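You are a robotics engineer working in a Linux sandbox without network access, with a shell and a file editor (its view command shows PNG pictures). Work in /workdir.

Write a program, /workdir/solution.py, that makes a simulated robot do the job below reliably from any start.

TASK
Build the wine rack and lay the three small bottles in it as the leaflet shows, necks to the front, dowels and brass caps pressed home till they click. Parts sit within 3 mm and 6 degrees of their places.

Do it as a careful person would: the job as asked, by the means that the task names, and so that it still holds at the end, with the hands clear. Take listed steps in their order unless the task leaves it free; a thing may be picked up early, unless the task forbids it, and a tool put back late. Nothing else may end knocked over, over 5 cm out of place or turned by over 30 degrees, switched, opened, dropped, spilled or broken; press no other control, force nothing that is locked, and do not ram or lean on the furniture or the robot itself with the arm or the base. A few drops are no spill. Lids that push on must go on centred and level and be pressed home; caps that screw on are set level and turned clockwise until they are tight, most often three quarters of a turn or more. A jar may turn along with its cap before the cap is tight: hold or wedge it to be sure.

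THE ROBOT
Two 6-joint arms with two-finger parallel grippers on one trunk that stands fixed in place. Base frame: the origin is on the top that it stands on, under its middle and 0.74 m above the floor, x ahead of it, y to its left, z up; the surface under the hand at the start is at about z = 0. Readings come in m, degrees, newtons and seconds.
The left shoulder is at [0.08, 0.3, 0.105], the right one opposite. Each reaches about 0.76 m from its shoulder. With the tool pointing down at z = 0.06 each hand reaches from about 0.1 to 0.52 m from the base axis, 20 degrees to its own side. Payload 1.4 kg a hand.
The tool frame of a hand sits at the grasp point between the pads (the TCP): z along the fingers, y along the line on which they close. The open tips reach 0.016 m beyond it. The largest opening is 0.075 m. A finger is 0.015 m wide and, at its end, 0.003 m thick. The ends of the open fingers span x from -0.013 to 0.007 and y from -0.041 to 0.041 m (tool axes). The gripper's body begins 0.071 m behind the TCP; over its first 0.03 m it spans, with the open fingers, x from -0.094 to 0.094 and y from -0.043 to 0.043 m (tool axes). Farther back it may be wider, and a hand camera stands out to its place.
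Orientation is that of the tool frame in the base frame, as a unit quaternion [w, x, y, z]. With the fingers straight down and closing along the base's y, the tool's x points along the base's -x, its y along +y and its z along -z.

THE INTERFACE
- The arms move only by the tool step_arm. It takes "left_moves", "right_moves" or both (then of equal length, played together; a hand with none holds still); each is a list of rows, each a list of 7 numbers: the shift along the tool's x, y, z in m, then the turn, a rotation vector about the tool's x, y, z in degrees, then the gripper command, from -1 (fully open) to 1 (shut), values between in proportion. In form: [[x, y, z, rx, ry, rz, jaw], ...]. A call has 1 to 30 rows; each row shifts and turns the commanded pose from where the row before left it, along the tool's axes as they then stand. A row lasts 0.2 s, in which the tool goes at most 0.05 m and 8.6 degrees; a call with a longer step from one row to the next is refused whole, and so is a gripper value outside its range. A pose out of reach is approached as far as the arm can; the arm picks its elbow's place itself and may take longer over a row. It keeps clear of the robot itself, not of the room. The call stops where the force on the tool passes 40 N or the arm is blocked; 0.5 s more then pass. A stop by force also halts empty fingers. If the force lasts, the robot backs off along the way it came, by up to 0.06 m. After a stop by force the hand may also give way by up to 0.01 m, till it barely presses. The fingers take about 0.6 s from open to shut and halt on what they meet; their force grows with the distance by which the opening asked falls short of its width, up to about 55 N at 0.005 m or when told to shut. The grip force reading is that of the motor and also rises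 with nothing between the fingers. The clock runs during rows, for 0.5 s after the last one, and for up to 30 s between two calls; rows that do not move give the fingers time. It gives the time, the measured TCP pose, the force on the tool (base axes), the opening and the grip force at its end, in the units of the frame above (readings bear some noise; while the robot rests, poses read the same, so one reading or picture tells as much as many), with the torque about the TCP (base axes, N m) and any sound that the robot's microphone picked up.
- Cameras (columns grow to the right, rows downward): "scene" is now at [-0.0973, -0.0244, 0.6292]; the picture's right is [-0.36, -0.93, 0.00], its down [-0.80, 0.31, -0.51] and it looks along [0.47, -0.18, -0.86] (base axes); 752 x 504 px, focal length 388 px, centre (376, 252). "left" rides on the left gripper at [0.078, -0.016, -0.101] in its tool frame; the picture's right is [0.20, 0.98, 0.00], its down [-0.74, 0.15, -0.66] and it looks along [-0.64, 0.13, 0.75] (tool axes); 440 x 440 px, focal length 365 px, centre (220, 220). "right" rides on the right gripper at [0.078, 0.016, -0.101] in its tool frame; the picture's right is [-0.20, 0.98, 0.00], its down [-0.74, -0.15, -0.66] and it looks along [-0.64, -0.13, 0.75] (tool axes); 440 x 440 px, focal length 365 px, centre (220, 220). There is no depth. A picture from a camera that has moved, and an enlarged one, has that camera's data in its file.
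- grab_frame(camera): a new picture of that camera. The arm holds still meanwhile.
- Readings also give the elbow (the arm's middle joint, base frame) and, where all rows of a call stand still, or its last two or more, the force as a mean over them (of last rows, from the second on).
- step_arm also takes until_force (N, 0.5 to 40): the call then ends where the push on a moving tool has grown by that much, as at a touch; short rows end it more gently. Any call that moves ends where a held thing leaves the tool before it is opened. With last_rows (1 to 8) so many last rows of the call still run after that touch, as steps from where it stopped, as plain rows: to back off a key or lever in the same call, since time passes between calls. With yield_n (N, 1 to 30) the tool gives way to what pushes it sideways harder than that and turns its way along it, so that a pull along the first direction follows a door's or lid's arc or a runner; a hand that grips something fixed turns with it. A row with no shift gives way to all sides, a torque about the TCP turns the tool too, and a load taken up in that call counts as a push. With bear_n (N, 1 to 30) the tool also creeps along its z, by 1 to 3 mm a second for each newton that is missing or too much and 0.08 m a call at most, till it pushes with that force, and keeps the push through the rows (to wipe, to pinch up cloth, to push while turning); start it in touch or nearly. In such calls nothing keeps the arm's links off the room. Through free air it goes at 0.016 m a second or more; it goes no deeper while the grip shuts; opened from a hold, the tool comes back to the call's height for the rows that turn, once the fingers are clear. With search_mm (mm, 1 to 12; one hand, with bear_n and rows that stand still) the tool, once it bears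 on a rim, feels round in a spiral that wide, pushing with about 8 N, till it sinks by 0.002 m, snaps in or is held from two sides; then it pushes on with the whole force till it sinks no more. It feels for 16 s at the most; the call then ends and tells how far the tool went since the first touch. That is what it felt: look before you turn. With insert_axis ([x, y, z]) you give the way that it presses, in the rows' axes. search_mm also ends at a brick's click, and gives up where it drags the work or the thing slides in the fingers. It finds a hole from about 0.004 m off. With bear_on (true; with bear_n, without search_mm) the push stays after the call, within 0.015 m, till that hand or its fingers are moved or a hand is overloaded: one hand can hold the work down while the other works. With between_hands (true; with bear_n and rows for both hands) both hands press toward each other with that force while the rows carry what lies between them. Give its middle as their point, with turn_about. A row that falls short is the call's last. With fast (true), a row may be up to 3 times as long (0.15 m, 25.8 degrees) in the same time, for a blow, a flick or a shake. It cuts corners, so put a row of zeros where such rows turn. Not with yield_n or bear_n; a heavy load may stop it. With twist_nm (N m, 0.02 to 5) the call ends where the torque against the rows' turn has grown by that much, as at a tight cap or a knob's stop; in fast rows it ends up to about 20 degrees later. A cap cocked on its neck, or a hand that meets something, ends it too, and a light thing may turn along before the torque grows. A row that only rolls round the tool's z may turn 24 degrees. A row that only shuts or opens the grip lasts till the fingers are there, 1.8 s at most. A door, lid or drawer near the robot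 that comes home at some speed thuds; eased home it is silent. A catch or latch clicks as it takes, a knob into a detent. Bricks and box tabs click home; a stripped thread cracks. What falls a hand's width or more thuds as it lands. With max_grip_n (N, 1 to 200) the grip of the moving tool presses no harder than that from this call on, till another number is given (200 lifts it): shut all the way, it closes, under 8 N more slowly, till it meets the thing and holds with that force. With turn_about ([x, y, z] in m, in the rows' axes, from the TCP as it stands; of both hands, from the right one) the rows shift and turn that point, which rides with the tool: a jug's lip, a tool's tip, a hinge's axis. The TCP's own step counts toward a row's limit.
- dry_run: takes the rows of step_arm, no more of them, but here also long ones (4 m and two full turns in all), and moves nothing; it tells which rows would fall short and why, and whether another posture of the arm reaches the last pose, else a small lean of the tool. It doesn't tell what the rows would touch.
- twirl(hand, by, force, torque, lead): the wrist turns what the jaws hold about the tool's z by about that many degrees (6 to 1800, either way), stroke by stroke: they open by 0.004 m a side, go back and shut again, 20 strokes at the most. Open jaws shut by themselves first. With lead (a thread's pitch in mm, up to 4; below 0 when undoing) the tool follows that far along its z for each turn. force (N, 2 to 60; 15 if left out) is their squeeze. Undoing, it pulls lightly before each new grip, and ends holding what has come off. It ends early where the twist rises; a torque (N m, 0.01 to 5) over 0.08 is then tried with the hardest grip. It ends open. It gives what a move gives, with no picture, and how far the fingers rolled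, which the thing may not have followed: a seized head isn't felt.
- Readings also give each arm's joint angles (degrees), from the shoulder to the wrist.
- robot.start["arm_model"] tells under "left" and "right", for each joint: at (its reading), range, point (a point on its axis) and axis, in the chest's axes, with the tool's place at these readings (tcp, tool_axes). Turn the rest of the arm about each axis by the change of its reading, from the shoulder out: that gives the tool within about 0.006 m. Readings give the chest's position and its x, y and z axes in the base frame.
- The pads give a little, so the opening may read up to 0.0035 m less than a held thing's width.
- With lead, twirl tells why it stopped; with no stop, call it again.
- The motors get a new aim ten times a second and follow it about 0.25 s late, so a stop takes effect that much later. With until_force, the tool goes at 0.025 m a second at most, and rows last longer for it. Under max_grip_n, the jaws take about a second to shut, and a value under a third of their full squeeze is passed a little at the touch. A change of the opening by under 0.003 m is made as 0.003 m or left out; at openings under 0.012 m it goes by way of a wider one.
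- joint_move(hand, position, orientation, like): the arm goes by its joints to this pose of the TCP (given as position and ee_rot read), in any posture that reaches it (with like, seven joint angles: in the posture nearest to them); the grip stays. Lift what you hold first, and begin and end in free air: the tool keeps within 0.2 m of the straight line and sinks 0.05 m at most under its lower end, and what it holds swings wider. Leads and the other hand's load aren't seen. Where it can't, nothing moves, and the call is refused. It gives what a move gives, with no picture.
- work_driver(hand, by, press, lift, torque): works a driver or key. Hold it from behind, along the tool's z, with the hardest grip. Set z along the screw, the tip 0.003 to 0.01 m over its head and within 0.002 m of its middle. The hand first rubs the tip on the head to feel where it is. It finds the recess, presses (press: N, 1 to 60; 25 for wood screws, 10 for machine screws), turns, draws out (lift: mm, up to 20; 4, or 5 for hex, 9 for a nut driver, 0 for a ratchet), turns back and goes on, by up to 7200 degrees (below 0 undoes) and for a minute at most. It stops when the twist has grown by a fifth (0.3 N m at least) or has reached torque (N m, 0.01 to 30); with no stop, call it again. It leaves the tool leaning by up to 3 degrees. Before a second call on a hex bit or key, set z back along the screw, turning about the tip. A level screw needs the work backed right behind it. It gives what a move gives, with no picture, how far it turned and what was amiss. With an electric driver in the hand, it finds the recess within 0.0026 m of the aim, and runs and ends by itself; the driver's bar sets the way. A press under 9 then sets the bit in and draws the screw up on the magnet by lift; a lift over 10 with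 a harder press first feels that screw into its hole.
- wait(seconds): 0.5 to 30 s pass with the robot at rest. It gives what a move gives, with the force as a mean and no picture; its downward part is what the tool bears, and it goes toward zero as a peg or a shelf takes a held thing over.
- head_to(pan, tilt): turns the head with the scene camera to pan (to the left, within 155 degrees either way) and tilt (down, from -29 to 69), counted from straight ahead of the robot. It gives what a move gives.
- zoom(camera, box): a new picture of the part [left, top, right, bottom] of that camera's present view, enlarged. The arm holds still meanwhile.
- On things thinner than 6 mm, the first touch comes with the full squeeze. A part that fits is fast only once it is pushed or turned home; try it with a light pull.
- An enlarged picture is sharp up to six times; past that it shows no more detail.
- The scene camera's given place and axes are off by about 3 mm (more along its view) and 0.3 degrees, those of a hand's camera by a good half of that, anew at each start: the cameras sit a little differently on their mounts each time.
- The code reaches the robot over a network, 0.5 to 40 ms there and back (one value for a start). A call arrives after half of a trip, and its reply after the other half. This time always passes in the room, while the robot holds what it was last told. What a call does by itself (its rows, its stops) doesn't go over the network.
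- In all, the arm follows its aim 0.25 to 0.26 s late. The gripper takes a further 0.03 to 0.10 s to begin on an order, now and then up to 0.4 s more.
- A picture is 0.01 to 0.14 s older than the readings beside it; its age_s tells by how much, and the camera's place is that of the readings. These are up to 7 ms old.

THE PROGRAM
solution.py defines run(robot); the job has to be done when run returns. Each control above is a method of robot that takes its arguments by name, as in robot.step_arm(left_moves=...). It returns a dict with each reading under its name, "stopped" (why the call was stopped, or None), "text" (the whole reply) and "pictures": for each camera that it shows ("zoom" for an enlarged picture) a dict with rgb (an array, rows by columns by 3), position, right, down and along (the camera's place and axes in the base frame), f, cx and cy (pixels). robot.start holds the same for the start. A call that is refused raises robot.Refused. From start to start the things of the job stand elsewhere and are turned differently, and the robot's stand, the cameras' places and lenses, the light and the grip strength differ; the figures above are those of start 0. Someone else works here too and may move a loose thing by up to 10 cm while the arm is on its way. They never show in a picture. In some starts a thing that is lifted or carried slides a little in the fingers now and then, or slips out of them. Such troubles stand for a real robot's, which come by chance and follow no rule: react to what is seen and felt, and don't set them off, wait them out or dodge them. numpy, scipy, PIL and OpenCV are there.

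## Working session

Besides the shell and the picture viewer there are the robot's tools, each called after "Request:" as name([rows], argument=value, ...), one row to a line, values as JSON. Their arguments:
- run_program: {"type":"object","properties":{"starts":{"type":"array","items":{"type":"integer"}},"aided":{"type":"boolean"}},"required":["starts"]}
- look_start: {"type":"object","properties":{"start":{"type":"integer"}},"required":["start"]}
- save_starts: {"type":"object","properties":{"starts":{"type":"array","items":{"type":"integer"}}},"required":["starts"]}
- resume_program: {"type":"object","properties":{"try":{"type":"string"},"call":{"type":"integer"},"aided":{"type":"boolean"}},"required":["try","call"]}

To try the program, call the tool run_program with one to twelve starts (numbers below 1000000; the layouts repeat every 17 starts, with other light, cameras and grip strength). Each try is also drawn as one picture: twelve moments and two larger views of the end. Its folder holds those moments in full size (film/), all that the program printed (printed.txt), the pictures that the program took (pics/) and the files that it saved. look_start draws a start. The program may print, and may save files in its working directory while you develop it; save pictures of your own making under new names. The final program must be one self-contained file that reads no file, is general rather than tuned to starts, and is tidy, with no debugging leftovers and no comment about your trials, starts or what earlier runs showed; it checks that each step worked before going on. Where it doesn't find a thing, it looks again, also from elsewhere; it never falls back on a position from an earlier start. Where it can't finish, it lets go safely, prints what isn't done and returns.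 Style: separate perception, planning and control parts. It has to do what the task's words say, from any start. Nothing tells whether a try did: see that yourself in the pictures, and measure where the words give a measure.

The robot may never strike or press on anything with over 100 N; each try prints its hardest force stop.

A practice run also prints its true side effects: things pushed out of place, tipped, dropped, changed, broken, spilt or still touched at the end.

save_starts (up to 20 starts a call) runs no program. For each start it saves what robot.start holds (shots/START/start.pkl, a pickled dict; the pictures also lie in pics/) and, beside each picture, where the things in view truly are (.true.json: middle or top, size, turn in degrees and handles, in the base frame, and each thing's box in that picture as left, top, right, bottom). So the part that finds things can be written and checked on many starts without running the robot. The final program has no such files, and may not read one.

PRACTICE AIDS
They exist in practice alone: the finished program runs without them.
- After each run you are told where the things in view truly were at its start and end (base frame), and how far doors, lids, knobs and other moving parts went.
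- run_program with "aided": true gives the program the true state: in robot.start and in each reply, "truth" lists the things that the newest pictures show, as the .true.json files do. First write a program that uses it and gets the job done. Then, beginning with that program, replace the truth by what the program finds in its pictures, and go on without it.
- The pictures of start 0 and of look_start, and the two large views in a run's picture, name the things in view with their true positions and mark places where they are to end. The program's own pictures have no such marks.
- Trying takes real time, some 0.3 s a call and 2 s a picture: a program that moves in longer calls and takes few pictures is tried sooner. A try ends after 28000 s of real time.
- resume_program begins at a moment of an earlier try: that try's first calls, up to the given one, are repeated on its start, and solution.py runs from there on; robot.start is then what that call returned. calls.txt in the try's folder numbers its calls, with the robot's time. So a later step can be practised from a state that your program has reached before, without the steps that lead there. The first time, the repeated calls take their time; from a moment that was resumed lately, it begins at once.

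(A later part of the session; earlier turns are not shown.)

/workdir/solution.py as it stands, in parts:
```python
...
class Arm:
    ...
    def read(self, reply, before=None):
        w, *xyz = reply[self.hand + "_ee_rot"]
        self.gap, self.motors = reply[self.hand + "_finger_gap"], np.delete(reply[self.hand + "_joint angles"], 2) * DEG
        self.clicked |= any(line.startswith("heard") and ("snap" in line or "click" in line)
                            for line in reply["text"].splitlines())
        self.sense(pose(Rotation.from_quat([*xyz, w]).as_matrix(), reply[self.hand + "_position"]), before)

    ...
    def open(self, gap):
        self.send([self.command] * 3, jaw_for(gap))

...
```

View /workdir/pics/end042.png

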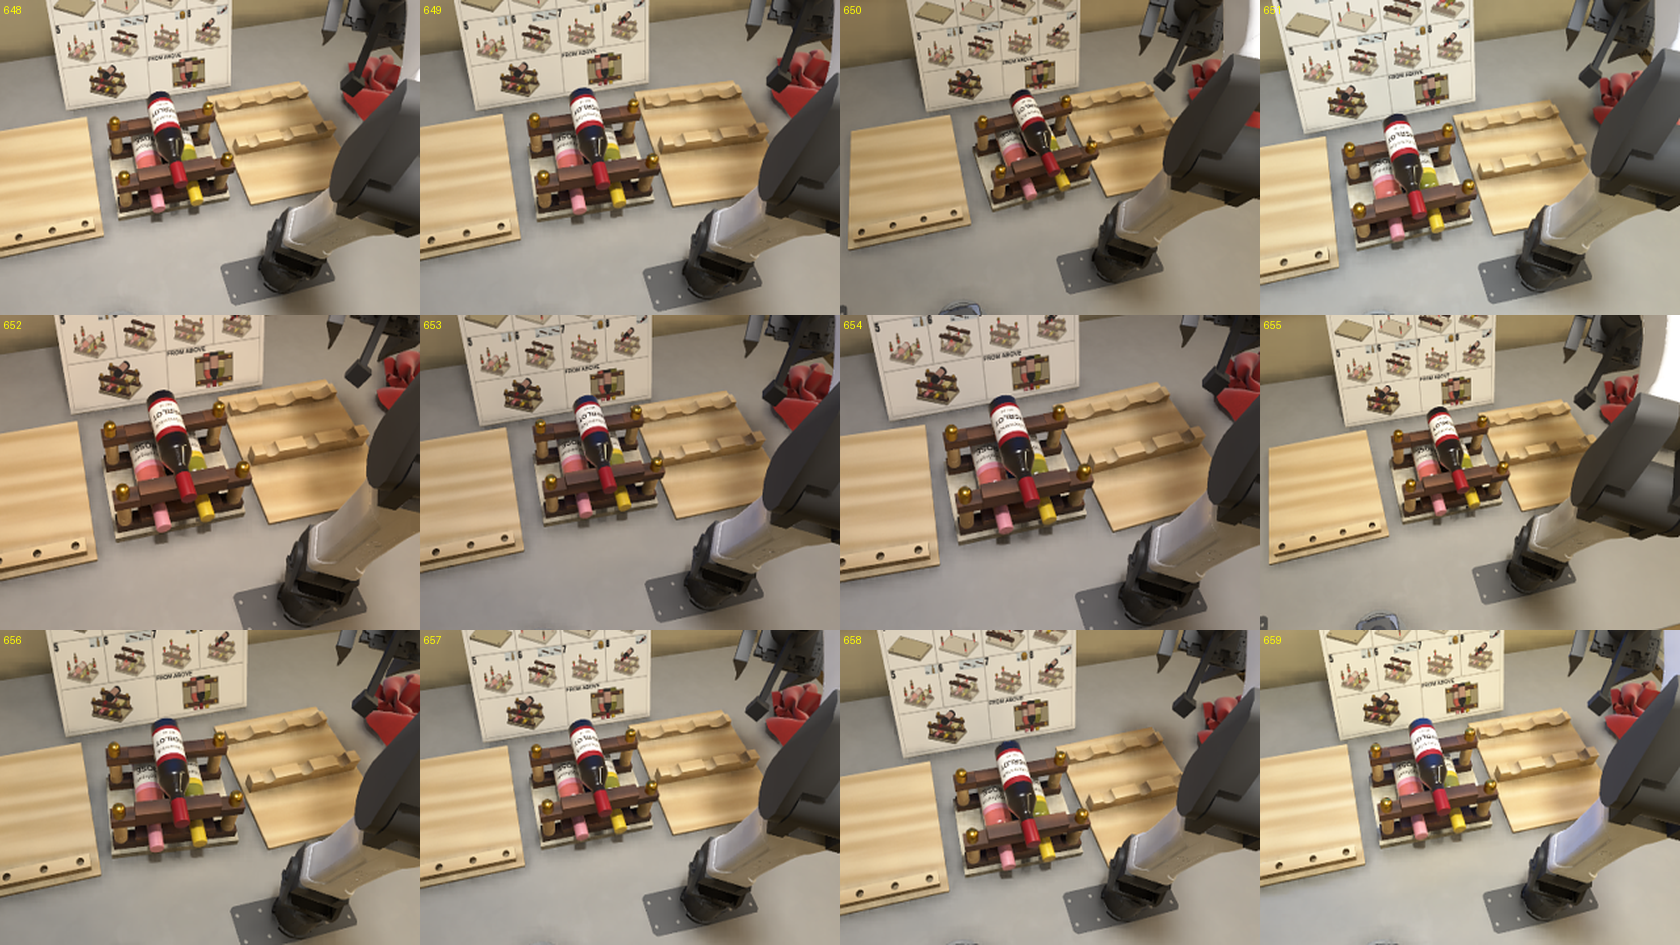

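```bash
cd /workdir; cat src/10_* src/20_*
```

```text
"""Builds the wine rack as its leaflet shows and lays the three bottles in it, necks to the robot.

Perception lays the edges of the kit's models on the pictures; one Kalman filter keeps the places of all parts together
with the errors of the arms and the cameras. Planning picks hands, grasps, resting places and free ways. Control moves
the soft joints and checks each step by look, feel or click. The job at the end chooses the next step from what is on
the bench, so that a part that slips or is moved is looked for and taken again.
"""
import time
from collections import Counter
from contextlib import contextmanager, suppress
from functools import cache, cached_property, partial
from itertools import chain, filterfalse, islice, product, takewhile

import cv2
import numpy as np
from scipy.spatial.transform import Rotation

# ======================================================================================
# Geometry: poses are 4 x 4 matrices, twists are three shifts and a rotation vector
# ======================================================================================

MM = 0.001
DEG = np.pi / 180
EX, EY, EZ = np.eye(3)


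def rot(axis, angle):
    return cv2.Rodrigues(np.asarray(axis, float) * angle)[0]


def pose(R=np.eye(3), p=(0, 0, 0)):
    T = np.eye(4)
    T[:3, :3], T[:3, 3] = R, p
    return T


def shift(x=0.0, y=0.0, z=0.0):
    return pose(p=(x, y, z))


def about(point, yaw):
    """A turn about the upright through a point."""
    return shift(*point) @ turn(EZ, yaw) @ shift(*-point)


def above(T, height):
    return shift(z=height) @ T


def turn(axis, angle):
    return pose(rot(axis, angle))


def level(x, y, z, yaw=0.0):
    return pose(rot(EZ, yaw), (x, y, z))


def inv(T):
    return pose(T[:3, :3].T, -T[:3, :3].T @ T[:3, 3])


def apply(T, X):
    return np.asarray(X) @ T[:3, :3].T + T[:3, 3]


def norm(v):
    return np.sqrt((np.asarray(v, float) ** 2).sum(-1))


def unit(v):
    return np.asarray(v, float) / np.maximum(norm(v), 1e-12)[..., None]


def wrap(angle, period=2 * np.pi):
    return (angle + period / 2) % period - period / 2


def bearing(v):
    return np.arctan2(v[1], v[0])


def twist(v):
    return pose(rot(v[3:6], 1.0), v[:3])


def untwist(T):
    return np.r_[T[:3, 3], Rotation.from_matrix(T[:3, :3]).as_rotvec()]


def adjoint(T):
    """Takes a twist in the frame T to the same motion as a twist of the outer frame."""
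    A = np.zeros((6, 6))
    A[:3, :3] = A[3:, 3:] = T[:3, :3]
    A[:3, 3:] = np.cross(T[:3, 3], T[:3, :3].T).T
    return A


def blend(A, B, k):
    """The pose a share k of the way from A to B."""
    return A @ twist(k * untwist(inv(A) @ B))


def line_samples(a, b, step):
    a, b = np.asarray(a, float), np.asarray(b, float)
    n = max(1, int(round(norm(b - a) / step)))
    return a + (b - a) * (np.arange(n)[:, None] + 0.5) / n, np.tile(unit(b - a), (n, 1))


def circle_samples(centre, radius, step):
    n = max(12, int(round(2 * np.pi * radius / step)))
    a = (np.arange(n) + 0.5) * 2 * np.pi / n
    out = np.c_[np.cos(a), np.sin(a), np.zeros(n)]
    return np.asarray(centre) + radius * out, np.c_[-out[:, 1], out[:, 0], out[:, 2]], out


class Shape:
    """A solid made of boxes (low, high), cylinders along z (radius, bottom, top) and hulls (normals, limits)."""

    def __init__(self, boxes=(), cylinders=(), hulls=(), corners=()):
        self.boxes = np.array(boxes, float).reshape(-1, 2, 3)
        self.cylinders = np.array(cylinders, float).reshape(-1, 3)
        self.hulls = [(np.r_[np.eye(3), -np.eye(3)], np.r_[high, -low]) for low, high in self.boxes] + list(hulls)
        corners = np.array([*corners, *self.boxes.reshape(-1, 3),
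                            *(c for r, a, b in self.cylinders for c in ((-r, -r, a), (r, r, b)))])
        self.low, self.high = corners.min(0), corners.max(0)
        self.middle, self.reach = (self.low + self.high) / 2, norm(self.high - self.low) / 2

    def hides(self, eye, X, grow):
        """Which of the points X the solid, grown by that much, covers as seen from the eye (own frame)."""
        d = eye - X
        hit = np.zeros(len(X), bool)
        for normals, limits in self.hulls:
            rate = d @ normals.T + 1e-12
            t = (limits + grow - X @ normals.T) / rate
            hit |= np.where(rate < 0, t, 0).max(1) < np.where(rate > 0, t, 1).min(1)
        for radius, bottom, top in self.cylinders:
            dd, dx = (d[:, :2] ** 2).sum(1) + 1e-12, (d[:, :2] * X[:, :2]).sum(1)
            root = np.sqrt(np.maximum(dx * dx - dd * ((X[:, :2] ** 2).sum(1) - (radius + grow) ** 2), 0))
            a, b = (np.array([[bottom - grow], [top + grow]]) - X[:, 2]) / (d[:, 2] + 1e-12)
            hit |= (np.maximum(np.maximum((-dx - root) / dd, np.minimum(a, b)), 0)
                    < np.minimum(np.minimum((-dx + root) / dd, np.maximum(a, b)), 1))
        return hit

    def distance(self, X):
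        """Signed distance of points (own frame) from the boxes and cylinders."""
        gaps = [np.maximum(low - X, X - high) for low, high in self.boxes]
        gaps += [np.stack([np.hypot(X[:, 0], X[:, 1]) - r, np.maximum(a - X[:, 2], X[:, 2] - b)], -1)
                 for r, a, b in self.cylinders]
        return np.min([norm(np.maximum(gap, 0)) + np.minimum(gap.max(-1), 0) for gap in gaps], 0)

    def top(self, T, X):
        """The heights of the solid's flat-faced pieces at the pose T over these places; zero beside them."""
        X, height = apply(inv(T), X * (1, 1, 0)), np.zeros(len(X))
        for normals, limits in self.hulls:
            rate = normals @ T[2, :3] + 1e-12
            t = (limits - X @ normals.T) / rate
            low, high = t[:, rate < 0].max(1), t[:, rate > 0].min(1)
            height = np.maximum(height, high * (low < high))
        return height

    @cached_property
    def core(self):
        """The skin, drawn in toward the long axis."""
        size = self.high - self.low
        return self.middle + (self.skin - self.middle) * np.where(size == size.max(), 1, 0.4)

    def outward(self, X):
        """The directions away from the solid's core at points of its surface."""
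        depth = (self.high - self.low).min() / 2
        return unit(X - np.clip(X, self.low + depth, self.high - depth))

    def outline(self, eye, step):
        """Visible edge points, their tangents and their weights (own frame)."""
        X, D, W = zip(*self.edges(eye, step))
        W = np.concatenate([np.full(len(x), w) for x, w in zip(X, W)])
        X, D = np.concatenate(X), np.concatenate(D)
        seen = ~self.hides(eye, X, -0.5 * MM)
        return X[seen], D[seen], W[seen]


class Turned(Shape):
    """A body of revolution about z; its profile lists (radius, z, weight as a crease) in mm."""

    def __init__(self, profile, cylinders):
        super().__init__(cylinders=np.array(cylinders) * MM)
        self.profile = np.array(profile, float) * [MM, MM, 1]
        side = np.diff(self.profile[:, :2], axis=0)
        self.normals = unit(np.c_[side[:, 1], -side[:, 0]])
        self.radius, self.length = self.profile[:, :2].max(0)
        heights = np.linspace(0, self.length, int(self.length / (6 * MM)) + 2)
        radii = np.interp(heights, self.profile[1:-1, 1] + 1e-9 * np.arange(len(profile) - 2), self.profile[1:-1, 0])
        self.skin = np.concatenate([circle_samples([0, 0, z], r, 8 * MM)[0] for r, z in zip(radii, heights)])

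    def edges(self, eye, step):
        reach = np.hypot(eye[0], eye[1]) + 1e-9
        for (r0, z0, _), (r1, z1, _), (nr, nz) in zip(self.profile, self.profile[1:], self.normals):
            c = (nr * r0 - nz * (eye[2] - z0)) / (nr * reach) if abs(nr) > 1e-6 else 2
            if abs(c) < 1 and np.hypot(r1 - r0, z1 - z0) > 0.4 * step:
                for a in bearing(eye) + np.arccos(c) * np.array([-1, 1]):
                    u = np.array([np.cos(a), np.sin(a)])
                    yield *line_samples([*(r0 * u), z0], [*(r1 * u), z1], step), 1.0
        for (r, z, crease), below, above in zip(self.profile[1:-1], self.normals, self.normals[1:]):
            X, D, out = circle_samples([0, 0, z], r, step)
            sight = eye - X
            view = np.c_[(sight * out).sum(1), sight[:, 2]]
            a, b = view @ below > 0, view @ above > 0
            if below[0] * above[1] - below[1] * above[0] > 1e-6:
                yield X[a != b], D[a != b], 1.0
            if crease:
                yield X[a & b], D[a & b], crease


class Bar(Shape):
    """A side profile (x, z) drawn out along y, with upright holes (x, y, top, radius); all in mm."""

    def __init__(self, profile, width, boxes, holes=()):
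        self.profile, self.half = np.array(profile, float) * MM, width / 2 * MM
        super().__init__([([x0 * MM, -self.half, 0], [x1 * MM, self.half, top * MM]) for x0, x1, top in boxes])
        self.holes = np.array(holes, float).reshape(-1, 4) * MM
        rim = np.concatenate([line_samples(p, q, 8 * MM)[0]
                              for p, q in zip(self.profile, np.roll(self.profile, -1, 0))])
        self.skin = np.concatenate([np.insert(np.r_[rim, self.profile], 1, y, 1) for y in (-self.half, 0, self.half)])

    @cache
    def creases(self, step):
        """Points and tangents along all edges, the two faces that meet at each, and the faces' normals and limits."""
        P, side = np.insert(self.profile, 1, 0, 1), self.half * EY
        Q, count = np.roll(P, -1, 0), len(P)
        normals = np.r_[unit(np.cross(EY, Q - P)), [-EY, EY]]
        lines = [(P[i] + s * side, Q[i] + s * side, (i, count + (s > 0))) for i in range(count) for s in (-1, 1)]
        lines += [(P[i] - side, P[i] + side, (i, (i - 1) % count))
                  for i in range(count) if normals[i] @ normals[(i - 1) % count] < 0.8]
        X, D = zip(*(line_samples(a, b, step) for a, b, _ in lines))
        faces = np.repeat([pair for *_, pair in lines], [len(x) for x in X], 0)
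        return np.concatenate(X), np.concatenate(D), faces, normals, (normals * np.r_[P, [-side, side]]).sum(1)

    def edges(self, eye, step):
        X, D, faces, normals, limits = self.creases(2 ** (round(4 * np.log2(step)) / 4))
        front = normals @ eye > limits
        shown, foot = front[faces].sum(1), (faces == 0).any(1) & ~front[0]
        for chosen, weight in (((shown > 0) & foot, 0.3), (shown == 2, 0.6), ((shown == 1) & ~foot, 1.0)):
            yield X[chosen], D[chosen], weight
        for x, y, top, radius in self.holes:
            if not 0 < eye[2] < top:
                yield *circle_samples([x, y, top if eye[2] > 0 else 0], radius, step * 0.6)[:2], 1.0


class Group(Shape):
    """Bars at poses that keep their sides along the axes."""

    def __init__(self, *members):
        self.members = members
        super().__init__([np.sort(apply(T, box), 0) for bar, T in members for box in bar.boxes])
        self.skin = np.concatenate([apply(T, bar.skin) for bar, T in members])

    def edges(self, eye, step):
        for bar, T in self.members:
            for X, D, weight in bar.edges(apply(inv(T), eye), step):
                yield apply(T, X), D @ T[:3, :3].T, weight


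class Loft(Shape):
    """Rectangles (z, x0, x1, y0, y1) in mm, from high z to low, joined by flat faces; the first ones give edges."""

    def __init__(self, sections, edged):
        self.rings = np.array([[(x0, y0, z), (x1, y0, z), (x1, y1, z), (x0, y1, z)]
                               for z, x0, x1, y0, y1 in sections]) * MM
        self.edged, hulls = edged, []
        for a, b in zip(self.rings, self.rings[1:]):
            normals = np.r_[unit(np.cross(b - a, np.roll(a, -1, 0) - a)), [EZ, -EZ]]
            hulls.append((normals, (normals * np.r_[a, a[:1], b[:1]]).sum(1)))
        super().__init__(hulls=hulls, corners=self.rings.reshape(-1, 3))
        lines = [(a[k], b[k]) for a, b in zip(self.rings, self.rings[1:]) for k in range(4)]
        lines += [(a[k] + share * (a[k + 1] - a[k]), b[k] + share * (b[k + 1] - b[k]))
                  for a, b in zip(self.rings, self.rings[1:]) for k in (0, 2) for share in (1 / 3, 2 / 3)]
        self.skin = np.concatenate([self.rings[0]] + [line_samples(a, b, 7 * MM)[0] for a, b in lines])

    def edges(self, eye, step):
        for i, (a, b, (normals, limits)) in enumerate(zip(self.rings[:self.edged], self.rings[1:], self.hulls)):
            front = normals @ eye > limits
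            for k in range(4):
                if front[k] != front[(k - 1) % 4]:
                    yield *line_samples(a[k], b[k], step), 1.0
                if i == 0 and front[k] != front[4]:
                    yield *line_samples(a[k], a[(k + 1) % 4], step / 3), 1.0


# ======================================================================================
# Models: the kit, the leaflet's plan and the robot's build
# ======================================================================================

def slab(length, width, height, holes=()):
    x = length / 2
    return Bar([(-x, 0), (x, 0), (x, height), (-x, height)], width, [(-x, x, height)], holes)


def notched(end, height, notches, depth, radius):
    """The outline (from +x to -x) and the boxes of a bar's top with round notches."""
    half, top, boxes, edge = np.arccos(1 - depth / radius), [(end, height)], [], end
    for x in notches:
        top += [(x + radius * np.sin(a), height - depth + radius * (1 - np.cos(a)))
                for a in np.linspace(half, -half, 9)]
        boxes.append((x + radius * np.sin(half), edge, height))
        edge = x - radius * np.sin(half)
    return top + [(-end, height)], boxes + [(-end, edge, height)]


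def rail(height, notches, depth, radius):
    top, boxes = notched(70 if height > 20 else 110, height, notches, depth, radius)
    if height > 20:
        top = [(110, 20), (70, 20), *top, (-70, 20), (-110, 20)]
    holes = [(-95, 0, 20, 6.5), (95, 0, 20, 6.5)]
    return Bar([(-110, 0), (110, 0)] + top, 24, [(-110, 110, min(20, height - depth))] + boxes, holes)


def cradle(x, height, depth, radius):
    top, boxes = notched(115, height, (80, 0, -80), depth, radius)
    bar = Bar([(-115, 0), (115, 0)] + top, 24, [(-115, 115, height - depth)] + boxes)
    return bar, level(x * MM, 0, 9 * MM, np.pi / 2)


CORNERS = [(x, y) for y in (60, -60) for x in (-95, 95)]
DOME = [(10.3 * np.cos(a) ** 0.93, 14.5 + 7.5 * np.sin(a) ** 0.93, 0) for a in np.linspace(0, np.pi / 2, 7)[:-1]]
BOTTLE = Turned([(0, 0, 0), (23.5, 0, 0.3), (26, 3, 0), (26, 19, 0.6), (26, 26, 0.6), (26, 78.5, 0.6), (26, 89.5, 0.6),
                 (26, 114, 0), (12, 140, 0), (12, 152.5, 1), (12, 190, 0.6), (0, 190, 0)],
                [(26, 2, 114), (19, 113, 127), (12, 126, 190)])
SHAPES = {
    "leaflet": slab(2, 420, 297),
    "parts board": Group((slab(290, 250, 9), np.eye(4)),
                         (slab(24, 222, 15, [(0, y, 15, 7) for y in (-93, -31, 31, 93)]), shift(-123 * MM, 0, 9 * MM))),
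    "bottle board": Group((slab(290, 250, 9), np.eye(4)), cradle(-19, 30, 8, 13), cradle(101, 19, 11, 27)),
    "plinth": slab(230, 160, 16, [(x, y, 16, 6.3) for x, y in CORNERS]),
    "low back rail": rail(20, [37, -37], 13, 27),
    "low neck rail": rail(32, [37, -37], 11, 13),
    "top back rail": rail(20, [0], 13, 27),
    "top neck rail": rail(32, [0], 11, 13),
    "dowel": Turned([(0, 0, 0), (4.4, 0, 0.5), (5.9, 1.5, 0), (5.9, 46.5, 0), (4.4, 48, 0.5), (0, 48, 0)],
                    [(5.9, 1, 47)]),
    "post": Turned([(0, 0, 0), (12, 0, 1), (12, 49.7, 0.7), (6, 49.7, 0.4), (6, 81.1, 0.2), (4.1, 83, 0.4), (0, 83, 0)],
                   [(12, 0, 49.7), (6, 49, 82)]),
    "cap": Turned([(0, 0, 0), (10.3, 0, 1), *DOME, (0, 22, 0)], [(10.3, 0, 15), (7, 14, 20)]),
    "rose": BOTTLE, "chardonnay": BOTTLE, "merlot": BOTTLE,
}
BOARDS = ["parts board", "bottle board"]
RAILS = ["low back rail", "low neck rail", "top back rail", "top neck rail"]
BOTTLES = ["rose", "chardonnay", "merlot"]
FIXTURES = ["leaflet"] + BOARDS
SUPPORTS = BOARDS + ["plinth"] + RAILS
KIT = FIXTURES + ["plinth"] + BOTTLES + RAILS + 4 * ["cap"] + 4 * ["post"] + 4 * ["dowel"]


class Place:
    """A part's place in the plinth's frame (y points to the back), and the places of the pegs that it goes over."""

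    def __init__(self, kind, x, y, z, pegs=()):
        self.kind, self.pegs, self.part, self.mends = kind, pegs, None, 0
        self.local = shift(x * MM, y * MM, z * MM) @ turn(EX, np.pi / 2 * (kind in BOTTLES))
        self.clicks = kind in ("dowel", "cap")
        self.mouths = np.array([(-95, 0, 0), (95, 0, 0)] if kind in RAILS else [(0, 0, 0)]) * MM
        self.ends = self.mouths if kind in RAILS else np.outer((0, SHAPES[kind].length), EZ)

    def error(self, T):
        """How far the ends of a part at T in the plinth's frame are aside of their places, and how far above them."""
        orders = (1, -1) if self.kind in ["dowel", *RAILS] else (1,)
        off = min((apply(T, self.ends[::order]) - apply(self.local, self.ends) for order in orders),
                  key=lambda off: norm(off).sum())
        return norm(off[:, :2]).max(), off[:, 2].max()


def leaflet():
    """The steps of the leaflet, each a list of places."""
    dowels = [Place("dowel", x, y, 4) for x, y in CORNERS]
    posts = [Place("post", x, y, 36, [dowel]) for (x, y), dowel in zip(CORNERS, dowels)]
    return [dowels,
            [Place("low back rail", 0, 60, 16, dowels[:2]), Place("low neck rail", 0, -60, 16, dowels[2:])],
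            [Place("rose", -37, 95, 50), Place("chardonnay", 37, 95, 50)],
            posts,
            [Place("top back rail", 0, 60, 86, posts[:2]), Place("top neck rail", 0, -60, 86, posts[2:])],
            [Place("cap", x, y, 106, [post]) for (x, y), post in zip(CORNERS, posts)],
            [Place("merlot", 0, 95, 120)]]


# The boards' seats for parts
SLOTS = {"dowel": ("parts board", [shift(-123 * MM, y * MM, 11 * MM) for y in (-93, -31, 31, 93)]),
         **{kind: ("bottle board", [shift(135 * MM, y * MM, 43 * MM) @ turn(EY, -np.pi / 2) for y in (-80, 0, 80)])
            for kind in BOTTLES}}

# Colours against the table's (log brightness, red over green, green over blue), their spreads, and where they show (mm)
WOOD = (-0.15, 0.16, 0.33), (0.6, 0.11, 0.18)
CAPSULE = [(0, 0, z) for z in (162, 171, 180)]
LOOKS = {
    "leaflet": ((0.3, 0.01, 0.06), (0.3, 0.08, 0.13), [(0, y, z) for y in (-185, -40, 40, 185) for z in (20, 50)]),
    "parts board": (*WOOD, [(x, y, 9) for x in (-140, -95, -50) for y in (-115, -60, 0, 60, 115)]),
    "bottle board": (*WOOD, [(x, y, 9) for x in (-140, -95, -50) for y in (-115, -60, 0, 60, 115)]),
    "plinth": ((0.33, 0.01, 0.06), (0.22, 0.08, 0.13), [(x, y, 16) for x in (-105, 0, 105) for y in (-45, 0, 45)]),
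    **{kind: ((-0.9, 0.3, 0.2), (0.65, 0.15, 0.22), [(x, 0, 9) for x in (-102, -65, 0, 65, 102)]) for kind in RAILS},
    "rose": ((0, 0.37, -0.13), (0.5, 0.15, 0.15), CAPSULE),
    "chardonnay": ((-0.14, 0.12, 1.0), (0.5, 0.12, 0.35), CAPSULE),
    "merlot": ((-0.85, 1.05, -0.13), (0.7, 0.35, 0.25), CAPSULE),
    "cap": ((-0.7, 0.25, 1.0), (0.9, 0.22, 0.45), [(0, 0, z) for z in (2, 7, 12)]),
    "post": (*WOOD, [(0, 0, z) for z in (8, 25, 45, 75)]),
    "dowel": (*WOOD, [(0, 0, z) for z in (8, 24, 40)]),
}
BOTTLE_WEIGHT = 3.0
DRAG, DRAG_RADIUS = 8.0, 0.125
WORK_AREA = np.array([(-0.04, -0.66), (0.56, 0.46)])

SIDE = {"left": 1.0, "right": -1.0}
JOINT_LOW = np.array([-148, -88, 2, -88, 2, -118]) * DEG
JOINT_HIGH = np.array([173, 118, 175, 88, 178, 118]) * DEG
FINGER_SECTIONS = [(15.7, -5.85, 6.05, 0.1, 2.8), (-11.4, -29.4, 6.3, 0.8, 7.45), (-40, -51.4, 6.4, 2.7, 19.2),
                   (-48, -68, 6.5, 3, 25), (-56, -97, 6.5, 3, 26)]
FINGERS = {1: Loft(FINGER_SECTIONS, 2), -1: Loft([(z, a, b, -d, -c) for z, a, b, c, d in FINGER_SECTIONS], 2)}
PALM = Shape(np.array([[(-97, -42, -85), (7, 42, -54)], [(-72, -28, -140), (-16, 28, -85)]]) * MM)
HAND_CAMERA = Shape(np.array([[(68, -27, -124), (98, 27, -92)], [(-16, -20, -124), (80, 20, -110)]]) * MM)
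ARM_PLATES = Shape(np.array([[(24, y - 100, 0), (96, y + 100, 20)] for y in (300, -300)]) * MM)
FULL_GAP = 75 * MM

# Joint angles in which an arm waits, and the right one's way from there out of the scene camera's sight
PARKED = {"left": np.array([-25, -20, 100, 70, 90, 0]) * DEG, "right": np.array([-30, -10, 90, 65, 90, 0]) * DEG}
ASIDE = list(np.array([[-95, 0, 80, 60, 90, 0], [-95, 50, 30, 70, 90, 0]]) * DEG)


def forward(hand, q):
    """The tool's pose at joint angles q, with a point on each joint's axis and the axes."""
    s = SIDE[hand]
    points = np.insert([(60, 64), (80, 105), (80, 369), (325, 429), (325, 355), (325, 319.7)], 1, 300 * s, 1) * MM
    axes = np.array([-s * EZ, EY, EY, EY, s * EX, s * EZ])
    T = np.eye(4)
    for j, angle in enumerate(q - np.array([0, 0, 90, 90, 90, 0]) * DEG):
        R = rot(axes[j], angle)
        T = T @ pose(R, points[j] - R @ points[j])
        points[j], axes[j] = apply(T, points[j]), T[:3, :3] @ axes[j]
    return T @ pose(np.diag([-1.0, 1, -1]), (0.281, 0.3 * s, 0.1887)), points, axes


def inverse(hand, T):
    """The joint angles that put the tool at T, or None beyond the arm's length."""
    s = SIDE[hand]
    wrist = T[:3, 3] - 0.1663 * T[:3, 2] - 0.044 * T[:3, 0] - (0.06, 0.3 * s, 0.105)
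    azimuth = bearing(wrist)
    R = rot(EZ, -azimuth) @ T[:3, :3]
    roll, pitch = np.arcsin(np.clip(R[1, 2], -1, 1)), np.arctan2(-R[0, 2], -R[2, 2])
    spin = bearing(-(rot(EY, pitch) @ rot(EX, roll)).T @ R[:, 0])
    r, h = np.hypot(wrist[0], wrist[1]) - 0.02 + 0.074 * np.sin(pitch), wrist[2] + 0.074 * np.cos(pitch)
    upper, fore = 0.264, np.hypot(0.245, 0.06)
    c = (r * r + h * h - upper ** 2 - fore ** 2) / (2 * upper * fore)
    if abs(c) > 1:
        return None
    bend = np.arccos(c)
    shoulder = np.arctan2(r, h) - np.arctan2(fore * np.sin(bend), upper + fore * np.cos(bend))
    elbow = bend + np.arctan2(0.06, 0.245)
    return np.array([-s * azimuth, shoulder, elbow, pitch + np.pi - shoulder - elbow, np.pi / 2 + s * roll, s * spin])


def joint_room(q):
    return -np.inf if q is None else min((q - JOINT_LOW).min(), (JOINT_HIGH - q).min())


def weight_torques(hand, q):
    T, points, axes = forward(hand, q)
    gripper = apply(T, (-0.035, 0, -0.095))
    centres = np.array([points[0], points[1:3].mean(0), points[2:4].mean(0), points[4], points[5], gripper])
    weights = 9.81 * np.array([0, 1.2, 1.0, 0.45, 0.35, 0.6])
    return np.array([np.cross(weights[j:] @ (centres[j:] - points[j]), -EZ) @ axes[j] for j in range(6)])


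def tool_turn(heading, lean):
    """The fingers point down and lean forward along the heading; the jaws close level."""
    return pose(rot(EZ, heading) @ rot(EY, -lean) @ np.diag([-1.0, 1, -1]))
```

```bash
cd /workdir; cat src/55_*; sed -n 248,318p src/80_skills.py
```

```text
# ======================================================================================
# Perception: what is known of the bench
# ======================================================================================

SEEN, GONE = 0.38, 0.22
SEARCH_ORDER = [(BOARDS, 0.4), (["plinth"], 0.5), (["leaflet"], 0.45), (BOTTLES, 0.45), (RAILS, 0.6),
                (["cap"], 0.55), (["post"], 0.55), (["dowel"], 0.48)]


def bridge(along, heights):
    """The heights at -1 and 1 of the line that lies on these points like a stick with its middle at 0."""
    a, b = along < -0.05, along > 0.05
    slopes = (heights[b] - heights[a, None]) / (along[b] - along[a, None])
    middles = heights[b] - slopes * along[b]
    best = middles.argmax()
    return middles.flat[best] + slopes.flat[best] * np.array([-1, 1])


class Bench:
    """The kit's parts, the arms and the cameras, kept up to date from pictures."""

    def __init__(self):
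        self.belief = Belief()
        self.linkages = {hand: Linkage(self.belief, hand) for hand in SIDE}
        self.cameras = {hand: Frame(self.belief, self.linkages[hand], np.eye(4), spread([1.2, 1.2, 2], 0.15))
                        for hand in SIDE}
        self.cameras["scene"] = Frame(self.belief, None, np.eye(4), spread([3, 3, 5], 0.3))
        self.parts = [Part(self.belief, kind, SHAPES[kind]) for kind in KIT]
        self.plinth, self.steps = self.parts[KIT.index("plinth")], leaflet()
        self.front, self.refuted, self.stale = rot(EZ, -135 * DEG) @ EX, [], True

    def known(self, *kinds):
        return [part for part in self.parts if part.state != "lost" and (not kinds or part.kind in kinds)]

    def lost(self, *kinds):
        return [part for part in self.parts if part.state == "lost" and (not kinds or part.kind in kinds)]

    def free_places(self):
        """The empty places of the first step that has any."""
        return next((free for step in self.steps if (free := [place for place in step if not place.part])), [])

    def fill(self, place, part):
        """Notes a part as being in its place, whereby those of the steps before are built in."""
        place.part, part.state = part, "fitted"
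        for step in takewhile(lambda step: place not in step, self.steps):
            for earlier in step:
                earlier.part.state = "built in"

    def leave(self, place, T):
        """Notes that a hand has left a part in its place at about T, as far as holes and pegs allow."""
        home, up = self.plinth.pose @ place.local, place.error(inv(self.plinth.pose) @ T)[1]
        if place.kind not in BOTTLES:
            T = pose(T[:3, :3], (*home[:2, 3], T[2, 3]))
        place.part.attach(self.plinth, above(T, -up * (place.part.clicked or up < 0)), spread(1, 1.5))

    def vacate(self, part):
        part.state, part.clicked = "loose", False
        for place in chain(*self.steps):
            if place.part is part:
                place.part, place.mends = None, 0
                self.bare(place)

    def bare(self, place):
        """Notes that the pegs of an empty place may have been pushed askew, and can be set right again."""
        for peg in place.pegs:
            if peg.part:
                peg.part.state, peg.mends = "fitted", 0
                peg.part.doubt(spread(0.2, 2.5))

    def lose(self, part):
        self.vacate(part)
        part.attach(None, part.pose, np.zeros((6, 6)))
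        part.state = "lost"
        if part is self.plinth:
            self.front = part.pose[:3, 0]

    def find(self, part):
        """Notes a lost part as found; the plinth looks the same from behind, so it keeps the front that it had."""
        part.state = "loose"
        if part is self.plinth and self.front @ part.pose[:3, 0] < 0:
            part.reframe(part.pose @ turn(EZ, np.pi))

    def refute(self, part):
        """Notes that a close look did not find a part where it was thought to be."""
        self.stale = True
        if part.state == "loose" and part.kind not in ["plinth", *FIXTURES]:
            self.refuted.append((part.kind, part.middle, 1.0))
            self.lose(part)

    def mistrust(self, part):
        """How often, of late, a part like this one was not found at its spot."""
        return sum(weight for kind, spot, weight in self.refuted
                   if kind == part.kind and norm(spot - part.middle) < 12 * MM)

    def touch(self, part, point, support, height):
        """Takes in that a point of one part rests on another at this height in its frame."""
        (A, JA), (B, JB) = part.linear(self.belief.mean), support.linear(self.belief.mean)
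        spot = apply(A, point)
        self.belief.observe(np.r_[EZ, np.cross(spot, EZ)] @ (JA - JB), height - apply(inv(B), spot)[2], 0.5 * MM)

    def ground(self, X, without=None):
        """The height of what lies under these places."""
        height = np.zeros(len(X))
        for part in self.known(*SUPPORTS):
            near = norm(X[:, :2] - part.middle[:2]) < part.shape.reach
            if part is not without and part.state != "held" and near.any():
                height[near] = np.maximum(height[near], part.shape.top(part.pose, X[near]))
        return height

    def set_down(self, part, T, eye=None, shifts=3.0, yaw=3.0):
        """Lets a part come to rest near T: it sinks or rises on the rays from the eye, or else straight."""
        def raised(point, height):
            return point + height * (EZ if eye is None else (eye - point) / (eye[2] - point[2]))

        shape, bar = part.shape, part.kind in RAILS
        if bar:
            T = rolled(shape, T, -wrap(roll_of(T), np.pi / 2))
        for _ in range(2):
            ground = self.ground(apply(T, shape.core), part) * (part.kind not in ["plinth", *FIXTURES])
            sunk = ground - apply(T, shape.skin)[:, 2]
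            if bar:
                ends = apply(T, [(-110 * MM, 0, 0), (110 * MM, 0, 0)])
                a, b = map(raised, ends, bridge(shape.skin[:, 0] / (110 * MM), sunk))
                T = pose(rot(np.cross(T[:3, 0], unit(b - a)), 1.0) @ T[:3, :3], (a + b) / 2)
            else:
                T = pose(T[:3, :3], raised(T[:3, 3], np.percentile(sunk, 99)))
        upright = T[2, 2] > 0.995
        sure = np.ptp(ground) < 0.3 * MM and (upright or bar) or part.kind == "cap" and upright
        lying = isinstance(shape, Turned) and T[2, 2] < 0.85
        flat = lying and np.ptp(ground) < 0.3 * MM and abs(T[2, 2]) < 0.05
        if sure:
            tilt, rise = 0.05, 0.15
        elif flat or part.kind in BOTTLES:
            tilt, rise = 1.5, 0.7
        else:
            tilt, rise = (8, 3) if lying else (2.5, 2.5)
        cov = spread([shifts, shifts, rise], [tilt * (3 if bar else 1), tilt, 2.5 * yaw if lying else yaw])
        part.attach(None, T, cov, level(*apply(T, shape.middle), bearing(T[:, 0])))

    def covers(self, camera, without=()):
        """What may hide things from a camera, as shapes, poses and margins."""
        pieces = [(part.shape, part.pose, 0.0) for part in self.known() if part not in without]
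        for hand, linkage in self.linkages.items():
            if hand == camera:
                pieces += [(PALM, linkage.pose, 3 * MM)]
                pieces += [(finger.shape, finger.pose, 1.2 * MM) for finger in linkage.fingers if finger not in without]
            else:
                pieces += [(shape, T, 8 * MM) for shape, T in linkage.body(linkage.angles)]
        return pieces

    def match(self, view, camera, parts, slide=(), without=()):
        return align(self.belief, view, self.cameras[camera], parts, self.covers(camera, [*parts, *without]), slide)

    def accept(self, match):
        self.belief.mean, self.belief.cov = match.mean, match.cov

    def mount(self, view, hand):
        """Finds how a hand's camera sits from the fingers in its picture, beginning at several depths."""
        fingers, trials = self.linkages[hand].fingers, []
        for depth in (0, -4 * MM, 4 * MM):
            self.belief.mean[self.cameras[hand].block.start + 2] = depth
            trials.append(self.match(view, hand, fingers, fingers))
        self.accept(max(trials, key=lambda trial: sum(trial.support.values()) + 0.1 * (trial is trials[0])))

    def around(self, view, camera, part):
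        return view.crop(view.pixels(apply(inv(self.cameras[camera].pose) @ part.pose, part.shape.skin)), 45)

    def shown(self, view, camera, part):
        """The share of a part's outline that the picture would show."""
        back = inv(self.cameras[camera].pose)
        covers = [(shape, back @ T, grow) for shape, T, grow in self.covers(camera, [part])]
        M = back @ part.pose
        P = apply(M, part.shape.outline(inv(M)[:3, 3], part.shape.reach / 8)[0])
        return np.mean(view.inside(view.pixels(P)) & (P[:, 2] > 0.02) & uncovered(P, covers))

    def look(self, view, camera, slide=None):
        """Takes in a picture; tells for each part that it shows well enough how well its edges were met.

        The parts in slide (by default all that are not held) may lie far off, all by the same amount.
        """
        slide = [part for part in self.parts if part.state != "held"] if slide is None else slide
        back, parts = inv(self.cameras[camera].pose), []
        for part in self.known():
            P = apply(back @ part.pose, part.shape.skin)
            if (view.inside(view.pixels(P)) & (P[:, 2] > 0.02)).sum() > 3:
                parts.append(part)
                part.doubt(spread([0.12, 0.12, 0.03], 0.03))
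        if camera in SIDE:
            parts += self.linkages[camera].fingers
            self.belief.loosen(self.linkages[camera].rest, spread(0.12, 0.04))
        support, astray = {}, []
        for last in (False, False, True):
            if parts:
                match = self.match(view, camera, parts, slide, astray)
                if camera in SIDE and not astray:
                    match = self.relock(view, camera, parts, slide, match)
                support.update({part: match.support[part] for part in parts if match.seen[part] > 10})
                self.stale |= any(match.support[part] < GONE and match.seen[part] > 25 and part.state == "loose"
                                  for part in parts)
                poor = [part for part in parts if support.get(part, 1) < SEEN and part.kind != "finger"]
                if not poor or last:
                    self.accept(match)
                    break
                astray += poor
                parts = [part for part in parts if part not in astray]
        return support

    def relock(self, view, hand, parts, slide, match):
        """Takes an arm as being farther off than was thought, if its surroundings fit poorly and much better so."""
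        def fit(trial):
            return np.mean([trial.support[part] for part in parts
                            if part.parent is not linkage and trial.seen[part] > 10] or [0])

        linkage, cov = self.linkages[hand], self.belief.cov.copy()
        if 0 < fit(match) < 0.62:
            self.belief.loosen(linkage.offsets, np.eye(6) * (0.3 * DEG) ** 2)
            self.belief.loosen(linkage.rest, spread(1.5, 0.4))
            self.plinth.doubt(spread([1.5, 1.5, 0], [0, 0, 0.5]))
            looser = self.match(view, hand, parts, slide)
            if fit(looser) > max(0.6, fit(match) + 0.15):
                return looser
            self.belief.cov = cov
        return match

    def refit(self, view, camera, part):
        """Takes a part as having moved, by as little as will do, if the picture shows so; gives its support."""
        def skin(match):
            return apply(inv(self.cameras[camera].linear(match.mean)[0]) @ part.linear(match.mean)[0], part.shape.skin)

        if part.parent is None:
            axes, guesses = shift(*part.middle), [(0, spread([s, s, 0.05], [0.02, 0.02, s])) for s in (2, 8)]
        elif part.parent is self.plinth:
            axes, guesses = shift(*part.middle), [(0, spread(1.5, 3))]
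        else:
            slides = [(0, 1.3), (0, 5), (0, 13)] + [(10 * DEG, 2.5), (-10 * DEG, 2.5)] * (part.kind in RAILS)
            axes, guesses = part.parent.pose, [(swing, spread([s, 0.1, s], [0.2, 2 * s, 0.2])) for swing, s in slides]
        mean, cov = self.belief.mean.copy(), self.belief.cov.copy()
        near = norm(apply(inv(axes) @ part.pose, part.shape.skin)) < 50 * MM
        stayed = self.match(view, camera, [part], [part])
        moved = None
        for swing, doubt in guesses:
            self.belief.mean, self.belief.cov = mean.copy(), cov.copy()
            self.belief.mean[part.block] += swing * adjoint(inv(part.pose) @ axes)[:, 4]
            part.doubt(doubt, axes)
            trial = self.match(view, camera, [part], [part])
            moved = trial if not moved or trial.support[part] > moved.support[part] + 0.04 else moved
            if moved.support[part] > max(0.6, stayed.support[part] - 0.05):
                break
        way = norm(np.cross(skin(moved) - skin(stayed), unit(skin(stayed))))[near].max(initial=0)
        least_gain = -0.05 if way > 1.3 * MM and moved.support[part] > 0.65 else 0.12
        if moved.support[part] > max(0.5, stayed.support[part] + least_gain):
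            self.accept(moved)
            return moved.support[part]
        self.belief.mean, self.belief.cov = mean, cov
        return stayed.support[part]

    def recast(self, view, camera, part):
        """Swings an end of a lying part aside if it fits better so, since grain and shadow give false edges."""
        def fit(T):
            part.attach(None, T, spread(3, 4), shift(*apply(T, part.shape.middle)))
            return self.match(close, camera, [part])

        start, close, shape = part.pose, self.around(view, camera, part), part.shape
        ends = apply(start, [shape.low, shape.high])
        swung = [about(end, way * MM / shape.reach) @ start for end in ends for way in (4, -4, 8, -8)]
        self.accept(fit(max([start, *swung], key=lambda T: fit(T).support[part] + 0.05 * (T is start))))

    def overlaps(self, part):
        skin = apply(part.pose, 0.7 * part.shape.skin + 0.3 * part.shape.middle)
        others = [other for other in self.known()
                  if other is not part and ((other.kind in BOARDS) == (part.kind in BOARDS) or not part.upright)]
        return any(np.mean(other.shape.distance(apply(inv(other.pose), skin)) < -1.5 * MM) > 0.08 for other in others)

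    def put(self, view, camera, part, T, board=None):
        """Supposes a lost part at T, free or in a board's seat; tells whether it could be seen there."""
        if board:
            part.attach(board, T, spread([1, 1, 3], 2) if board is self.plinth else spread([1, 1, 0.4], 1))
        else:
            self.set_down(part, T, self.cameras[camera].pose[:3, 3])
        return self.shown(view, camera, part) > 0.25 and not self.overlaps(part)

    def test(self, search, view, camera, part, T, board=None):
        """How well a lost part fits the picture near T, and the match."""
        for _ in range(2):
            if not self.put(view, camera, part, T, board):
                return 0.0, None
            close = self.around(view, camera, part)
            match = self.match(close, camera, [part])
            T = part.linear(match.mean)[0]
            if board or match.support[part] < 0.35:
                break
        if part.shape.reach > 50 * MM or board:
            return match.support[part], match
        seen = self.cameras[camera].pose @ inv(self.cameras[camera].linear(match.mean)[0]) @ T
        return (search.merit(close, part.shape, seen, self.covers(camera, [part])) + match.support[part]) / 2, match

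    def trials(self, search, view, camera, kind):
        """Poses that are worth testing for a lost part, each with the board whose seat it is."""
        part, (board_kind, seats) = self.lost(kind)[0], SLOTS.get(kind, ("", []))
        seats = [(board.pose @ T, board) for board in self.known(board_kind) for T in seats]
        seats += [(above(plinth.pose @ place.local, height), plinth) for plinth in self.known("plinth")
                  for place in self.free_places() if place.kind == kind for height in (0, 8 * MM)]
        found = [seat for seat in seats if search.tint(kind, seat[0]) > 0.5]
        for group in stances(kind):
            free = ((T, None) for T in islice(search.propose(kind, group), 30) if self.put(view, camera, part, T))
            found += islice(free, len(self.lost(kind)) + 3)
        return found

    def search(self, view, camera, leniency=1.0):
        """Looks for the lost parts all over a picture, the large ones first."""
        def merit(kind, T, board):
            part = self.lost(kind)[0]
            fit, match = self.test(search, view, camera, part, T, board)
            return fit - 0.15 * self.mistrust(part), match

        def explain():
            search.back = inv(self.cameras[camera].pose)
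            for part in filterfalse(explained.__contains__, self.known()):
                explained.append(part)
                search.explain(part.shape, part.pose, self.covers(camera, [part]))
                if part.kind in ["leaflet", *BOTTLES]:
                    search.block(part.shape, part.pose)

        if not self.lost():
            return
        search, explained = Search(view, self.cameras[camera].pose, self.ground, leniency), []
        explain()
        for kinds, least in SEARCH_ORDER:
            trials = [(kind, *trial) for kind in kinds if self.lost(kind)
                      for trial in self.trials(search, view, camera, kind)]
            merits = [merit(kind, T, board)[0] + 0.1 * bool(board) + 0.05 * T[2, 2] for kind, T, board in trials]
            for index in np.argsort(merits)[::-1]:
                kind = trials[index][0]
                if merits[index] > 0.7 * least and self.lost(kind):
                    fit, match = merit(*trials[index])
                    if fit > least:
                        self.accept(match)
                        self.find(self.lost(kind)[0])
                        explain()

    def review(self, view, camera, insist):
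        """Drops the parts that a picture does not show where they were, and searches it for all that are lost."""
        for _ in range(2):
            self.plinth.doubt(spread([3, 3, 0], [0, 0, 1.5]))
            support = self.look(view, camera)
            adrift = self.plinth.state == "lost" or support.get(self.plinth, 1) < SEEN
            for part in self.known():
                least = {"loose": SEEN, "fitted": GONE}.get(part.state, 0)
                absurd = part.state == "loose" and not part.upright and self.overlaps(part)
                if (absurd or support.get(part, 1) < least) and not (adrift and part.parent is self.plinth):
                    self.lose(part)
            self.search(view, camera)
            if insist or any(part.shape.reach > 50 * MM for part in self.lost()):
                self.search(view, camera, 1.6)
            if not adrift or all(part.parent is not self.plinth for part in self.parts):
                break
        self.refuted, self.stale = [(kind, spot, 0.8 * weight) for kind, spot, weight in self.refuted], False


            arm.arrive(home @ inv(place.part.offset), 0.6 * MM, False)

    def lay(self, arm, place, spin):
        """Holds a bottle over its notches, and looks how it lies to them."""
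        part = arm.load
        arm.glide(above(self.bench.plinth.pose @ place.local @ spin, 12 * MM) @ inv(part.offset), 0.04)
        self.see(arm.hand, [part])
        self.see("scene", points=apply(part.pose, part.shape.skin))

    def bed(self, arm, home):
        """Lowers a bottle into its notches, and anew if it comes to rest too far along them."""
        part = arm.load
        tool, ends = home @ inv(part.offset), apply(part.offset, [(0, 0, 35 * MM), (0, 0, 155 * MM)])
        for _ in range(4):
            arm.glide(above(tool, 5 * MM), 0.04)
            arm.land(arm.aim(tool, ends, 0.8 * MM)[0], 0.5 * MM)
            self.lower(arm, home, 1.5 * MM)
            if abs((inv(home) @ part.pose)[2, 3]) < 1.2 * MM:
                break

    def thread(self, arm, place, spin):
        """Gets the load's holes over their pegs, or a dowel into its hole; after a miss it uncovers them for a look."""
        def tool(height):
            return shift(*aside) @ above(self.entry(place, spin), height) @ inv(part.offset)

        def depth():
            return self.entry(place, spin)[2, 3] - apply(part.pose, place.mouths)[:, 2].max()

        def look():
            spots = apply(self.entry(place, spin), np.r_[place.mouths - 10 * MM * EZ, place.mouths + 25 * MM * EZ])
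            self.see(arm.hand, [part, *(peg.part for peg in place.pegs)], spots)
            self.see("scene", points=spots)

        part = arm.load
        for attempt in range(8):
            aside = 1.0 * MM * (attempt > 1) * rot(EZ, 2.4 * attempt) @ EX
            if attempt and joint_room(arm.linkage.solve(tool(25 * MM))) > 0:
                arm.glide(tool(25 * MM), 0.05)
                look()
            arm.glide(tool(6 * MM), 0.05)
            if depth() > -3 * MM:
                arm.glide(tool(7 * MM), 0.05)
            if attempt % 2 == 0:
                look()
            drop, off = arm.aim(tool(-0.5 * MM), apply(part.offset, place.mouths), 0.6 * MM)
            if off > 2.5 * MM:
                continue
            arm.land(drop, 5.5 * MM)
            self.recheck(arm)
            for force in (3, 7):
                if 1 * MM < depth() < 4.5 * MM:
                    arm.push(above(arm.tool, -3 * MM), part.offset[:3, 3], force)
                    self.recheck(arm)
            if depth() > 4.5 * MM:
                return
            if len(place.mouths) == 1 and depth() < 2 * MM:
                support = place.pegs[0].part if place.pegs else self.bench.plinth
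                top = support.shape.length if place.pegs else support.shape.high[2]
                self.bench.touch(part, place.mouths[0], support, top - 0.5 * MM)
            arm.glide(above(arm.tool, 5 * MM))
            for peg in place.pegs:
                peg.part.doubt(spread(0.05, 1))
        self.bench.bare(place)
        raise Missed(f"the {part.kind} does not go in")

    def recheck(self, arm):
        """Looks whether a rail has turned in the fingers, as it does when only one of its ends is borne."""
        if arm.load.kind in RAILS:
            arm.relax()
            arm.load.doubt(spread([0.7, 0.1, 0.7], [0.2, 2, 0.2]), arm.tool)
            self.see(arm.hand)
```

```bash
cd /workdir; grep -nE "#" solution.py | grep -v "=====" ; python - <<'EOF'
import ast, re, collections
src=open('/workdir/solution.py').read()
t=ast.parse(src)
names=collections.Counter(re.findall(r'[A-Za-z_]\w*',src))
for n in ast.walk(t):
    if isinstance(n,(ast.FunctionDef,ast.ClassDef)) and names[n.name]<2: print('unused def',n.name)
for n in t.body:
    if isinstance(n,ast.Assign):
        for x in ast.walk(n.targets[0]):
            if isinstance(x,ast.Name) and names[x.id]<2: print('unused const',x.id)
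    if isinstance(n,(ast.Import,ast.ImportFrom)):
        for a in n.names:
            if names[a.asname or a.name]<2: print('unused import',a.name)
print(len(src), 'chars', src.count('\n'), 'lines')
EOF
```

```text
19:# Geometry: poses are 4 x 4 matrices, twists are three shifts and a rotation vector
289:# Models: the kit, the leaflet's plan and the robot's build
383:# The boards' seats for parts
388:# Colours against the table's (log brightness, red over green, green over blue), their spreads, and where they show (mm)
419:# Joint angles in which an arm waits, and the right one's way from there out of the scene camera's sight
474:# Perception: edges in pictures
644:# Perception: one Kalman filter over the cameras' mounts, the arms' errors and the parts' places
896:# Perception: searching a picture for the kit's parts
1049:# Perception: what is known of the bench
1408:# Planning: free room, grasps, routes by way of resting places, and ways through the air
1428:# The robot keeps these balls on a hand (x, y, z, radius) off these rods (two ends, radius)
1871:# Control: one arm, with its joints' friction and play made up for
2119:# Perception: taking the pictures
2173:# Control: picking, carrying, fitting and dragging, each checked by look or feel
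2536:# The job
2539:# Tool poses (x, y, z in m, heading and lean in degrees) from which the hands' cameras overlook the bench
unused def run
142924 chars 2791 lines
```

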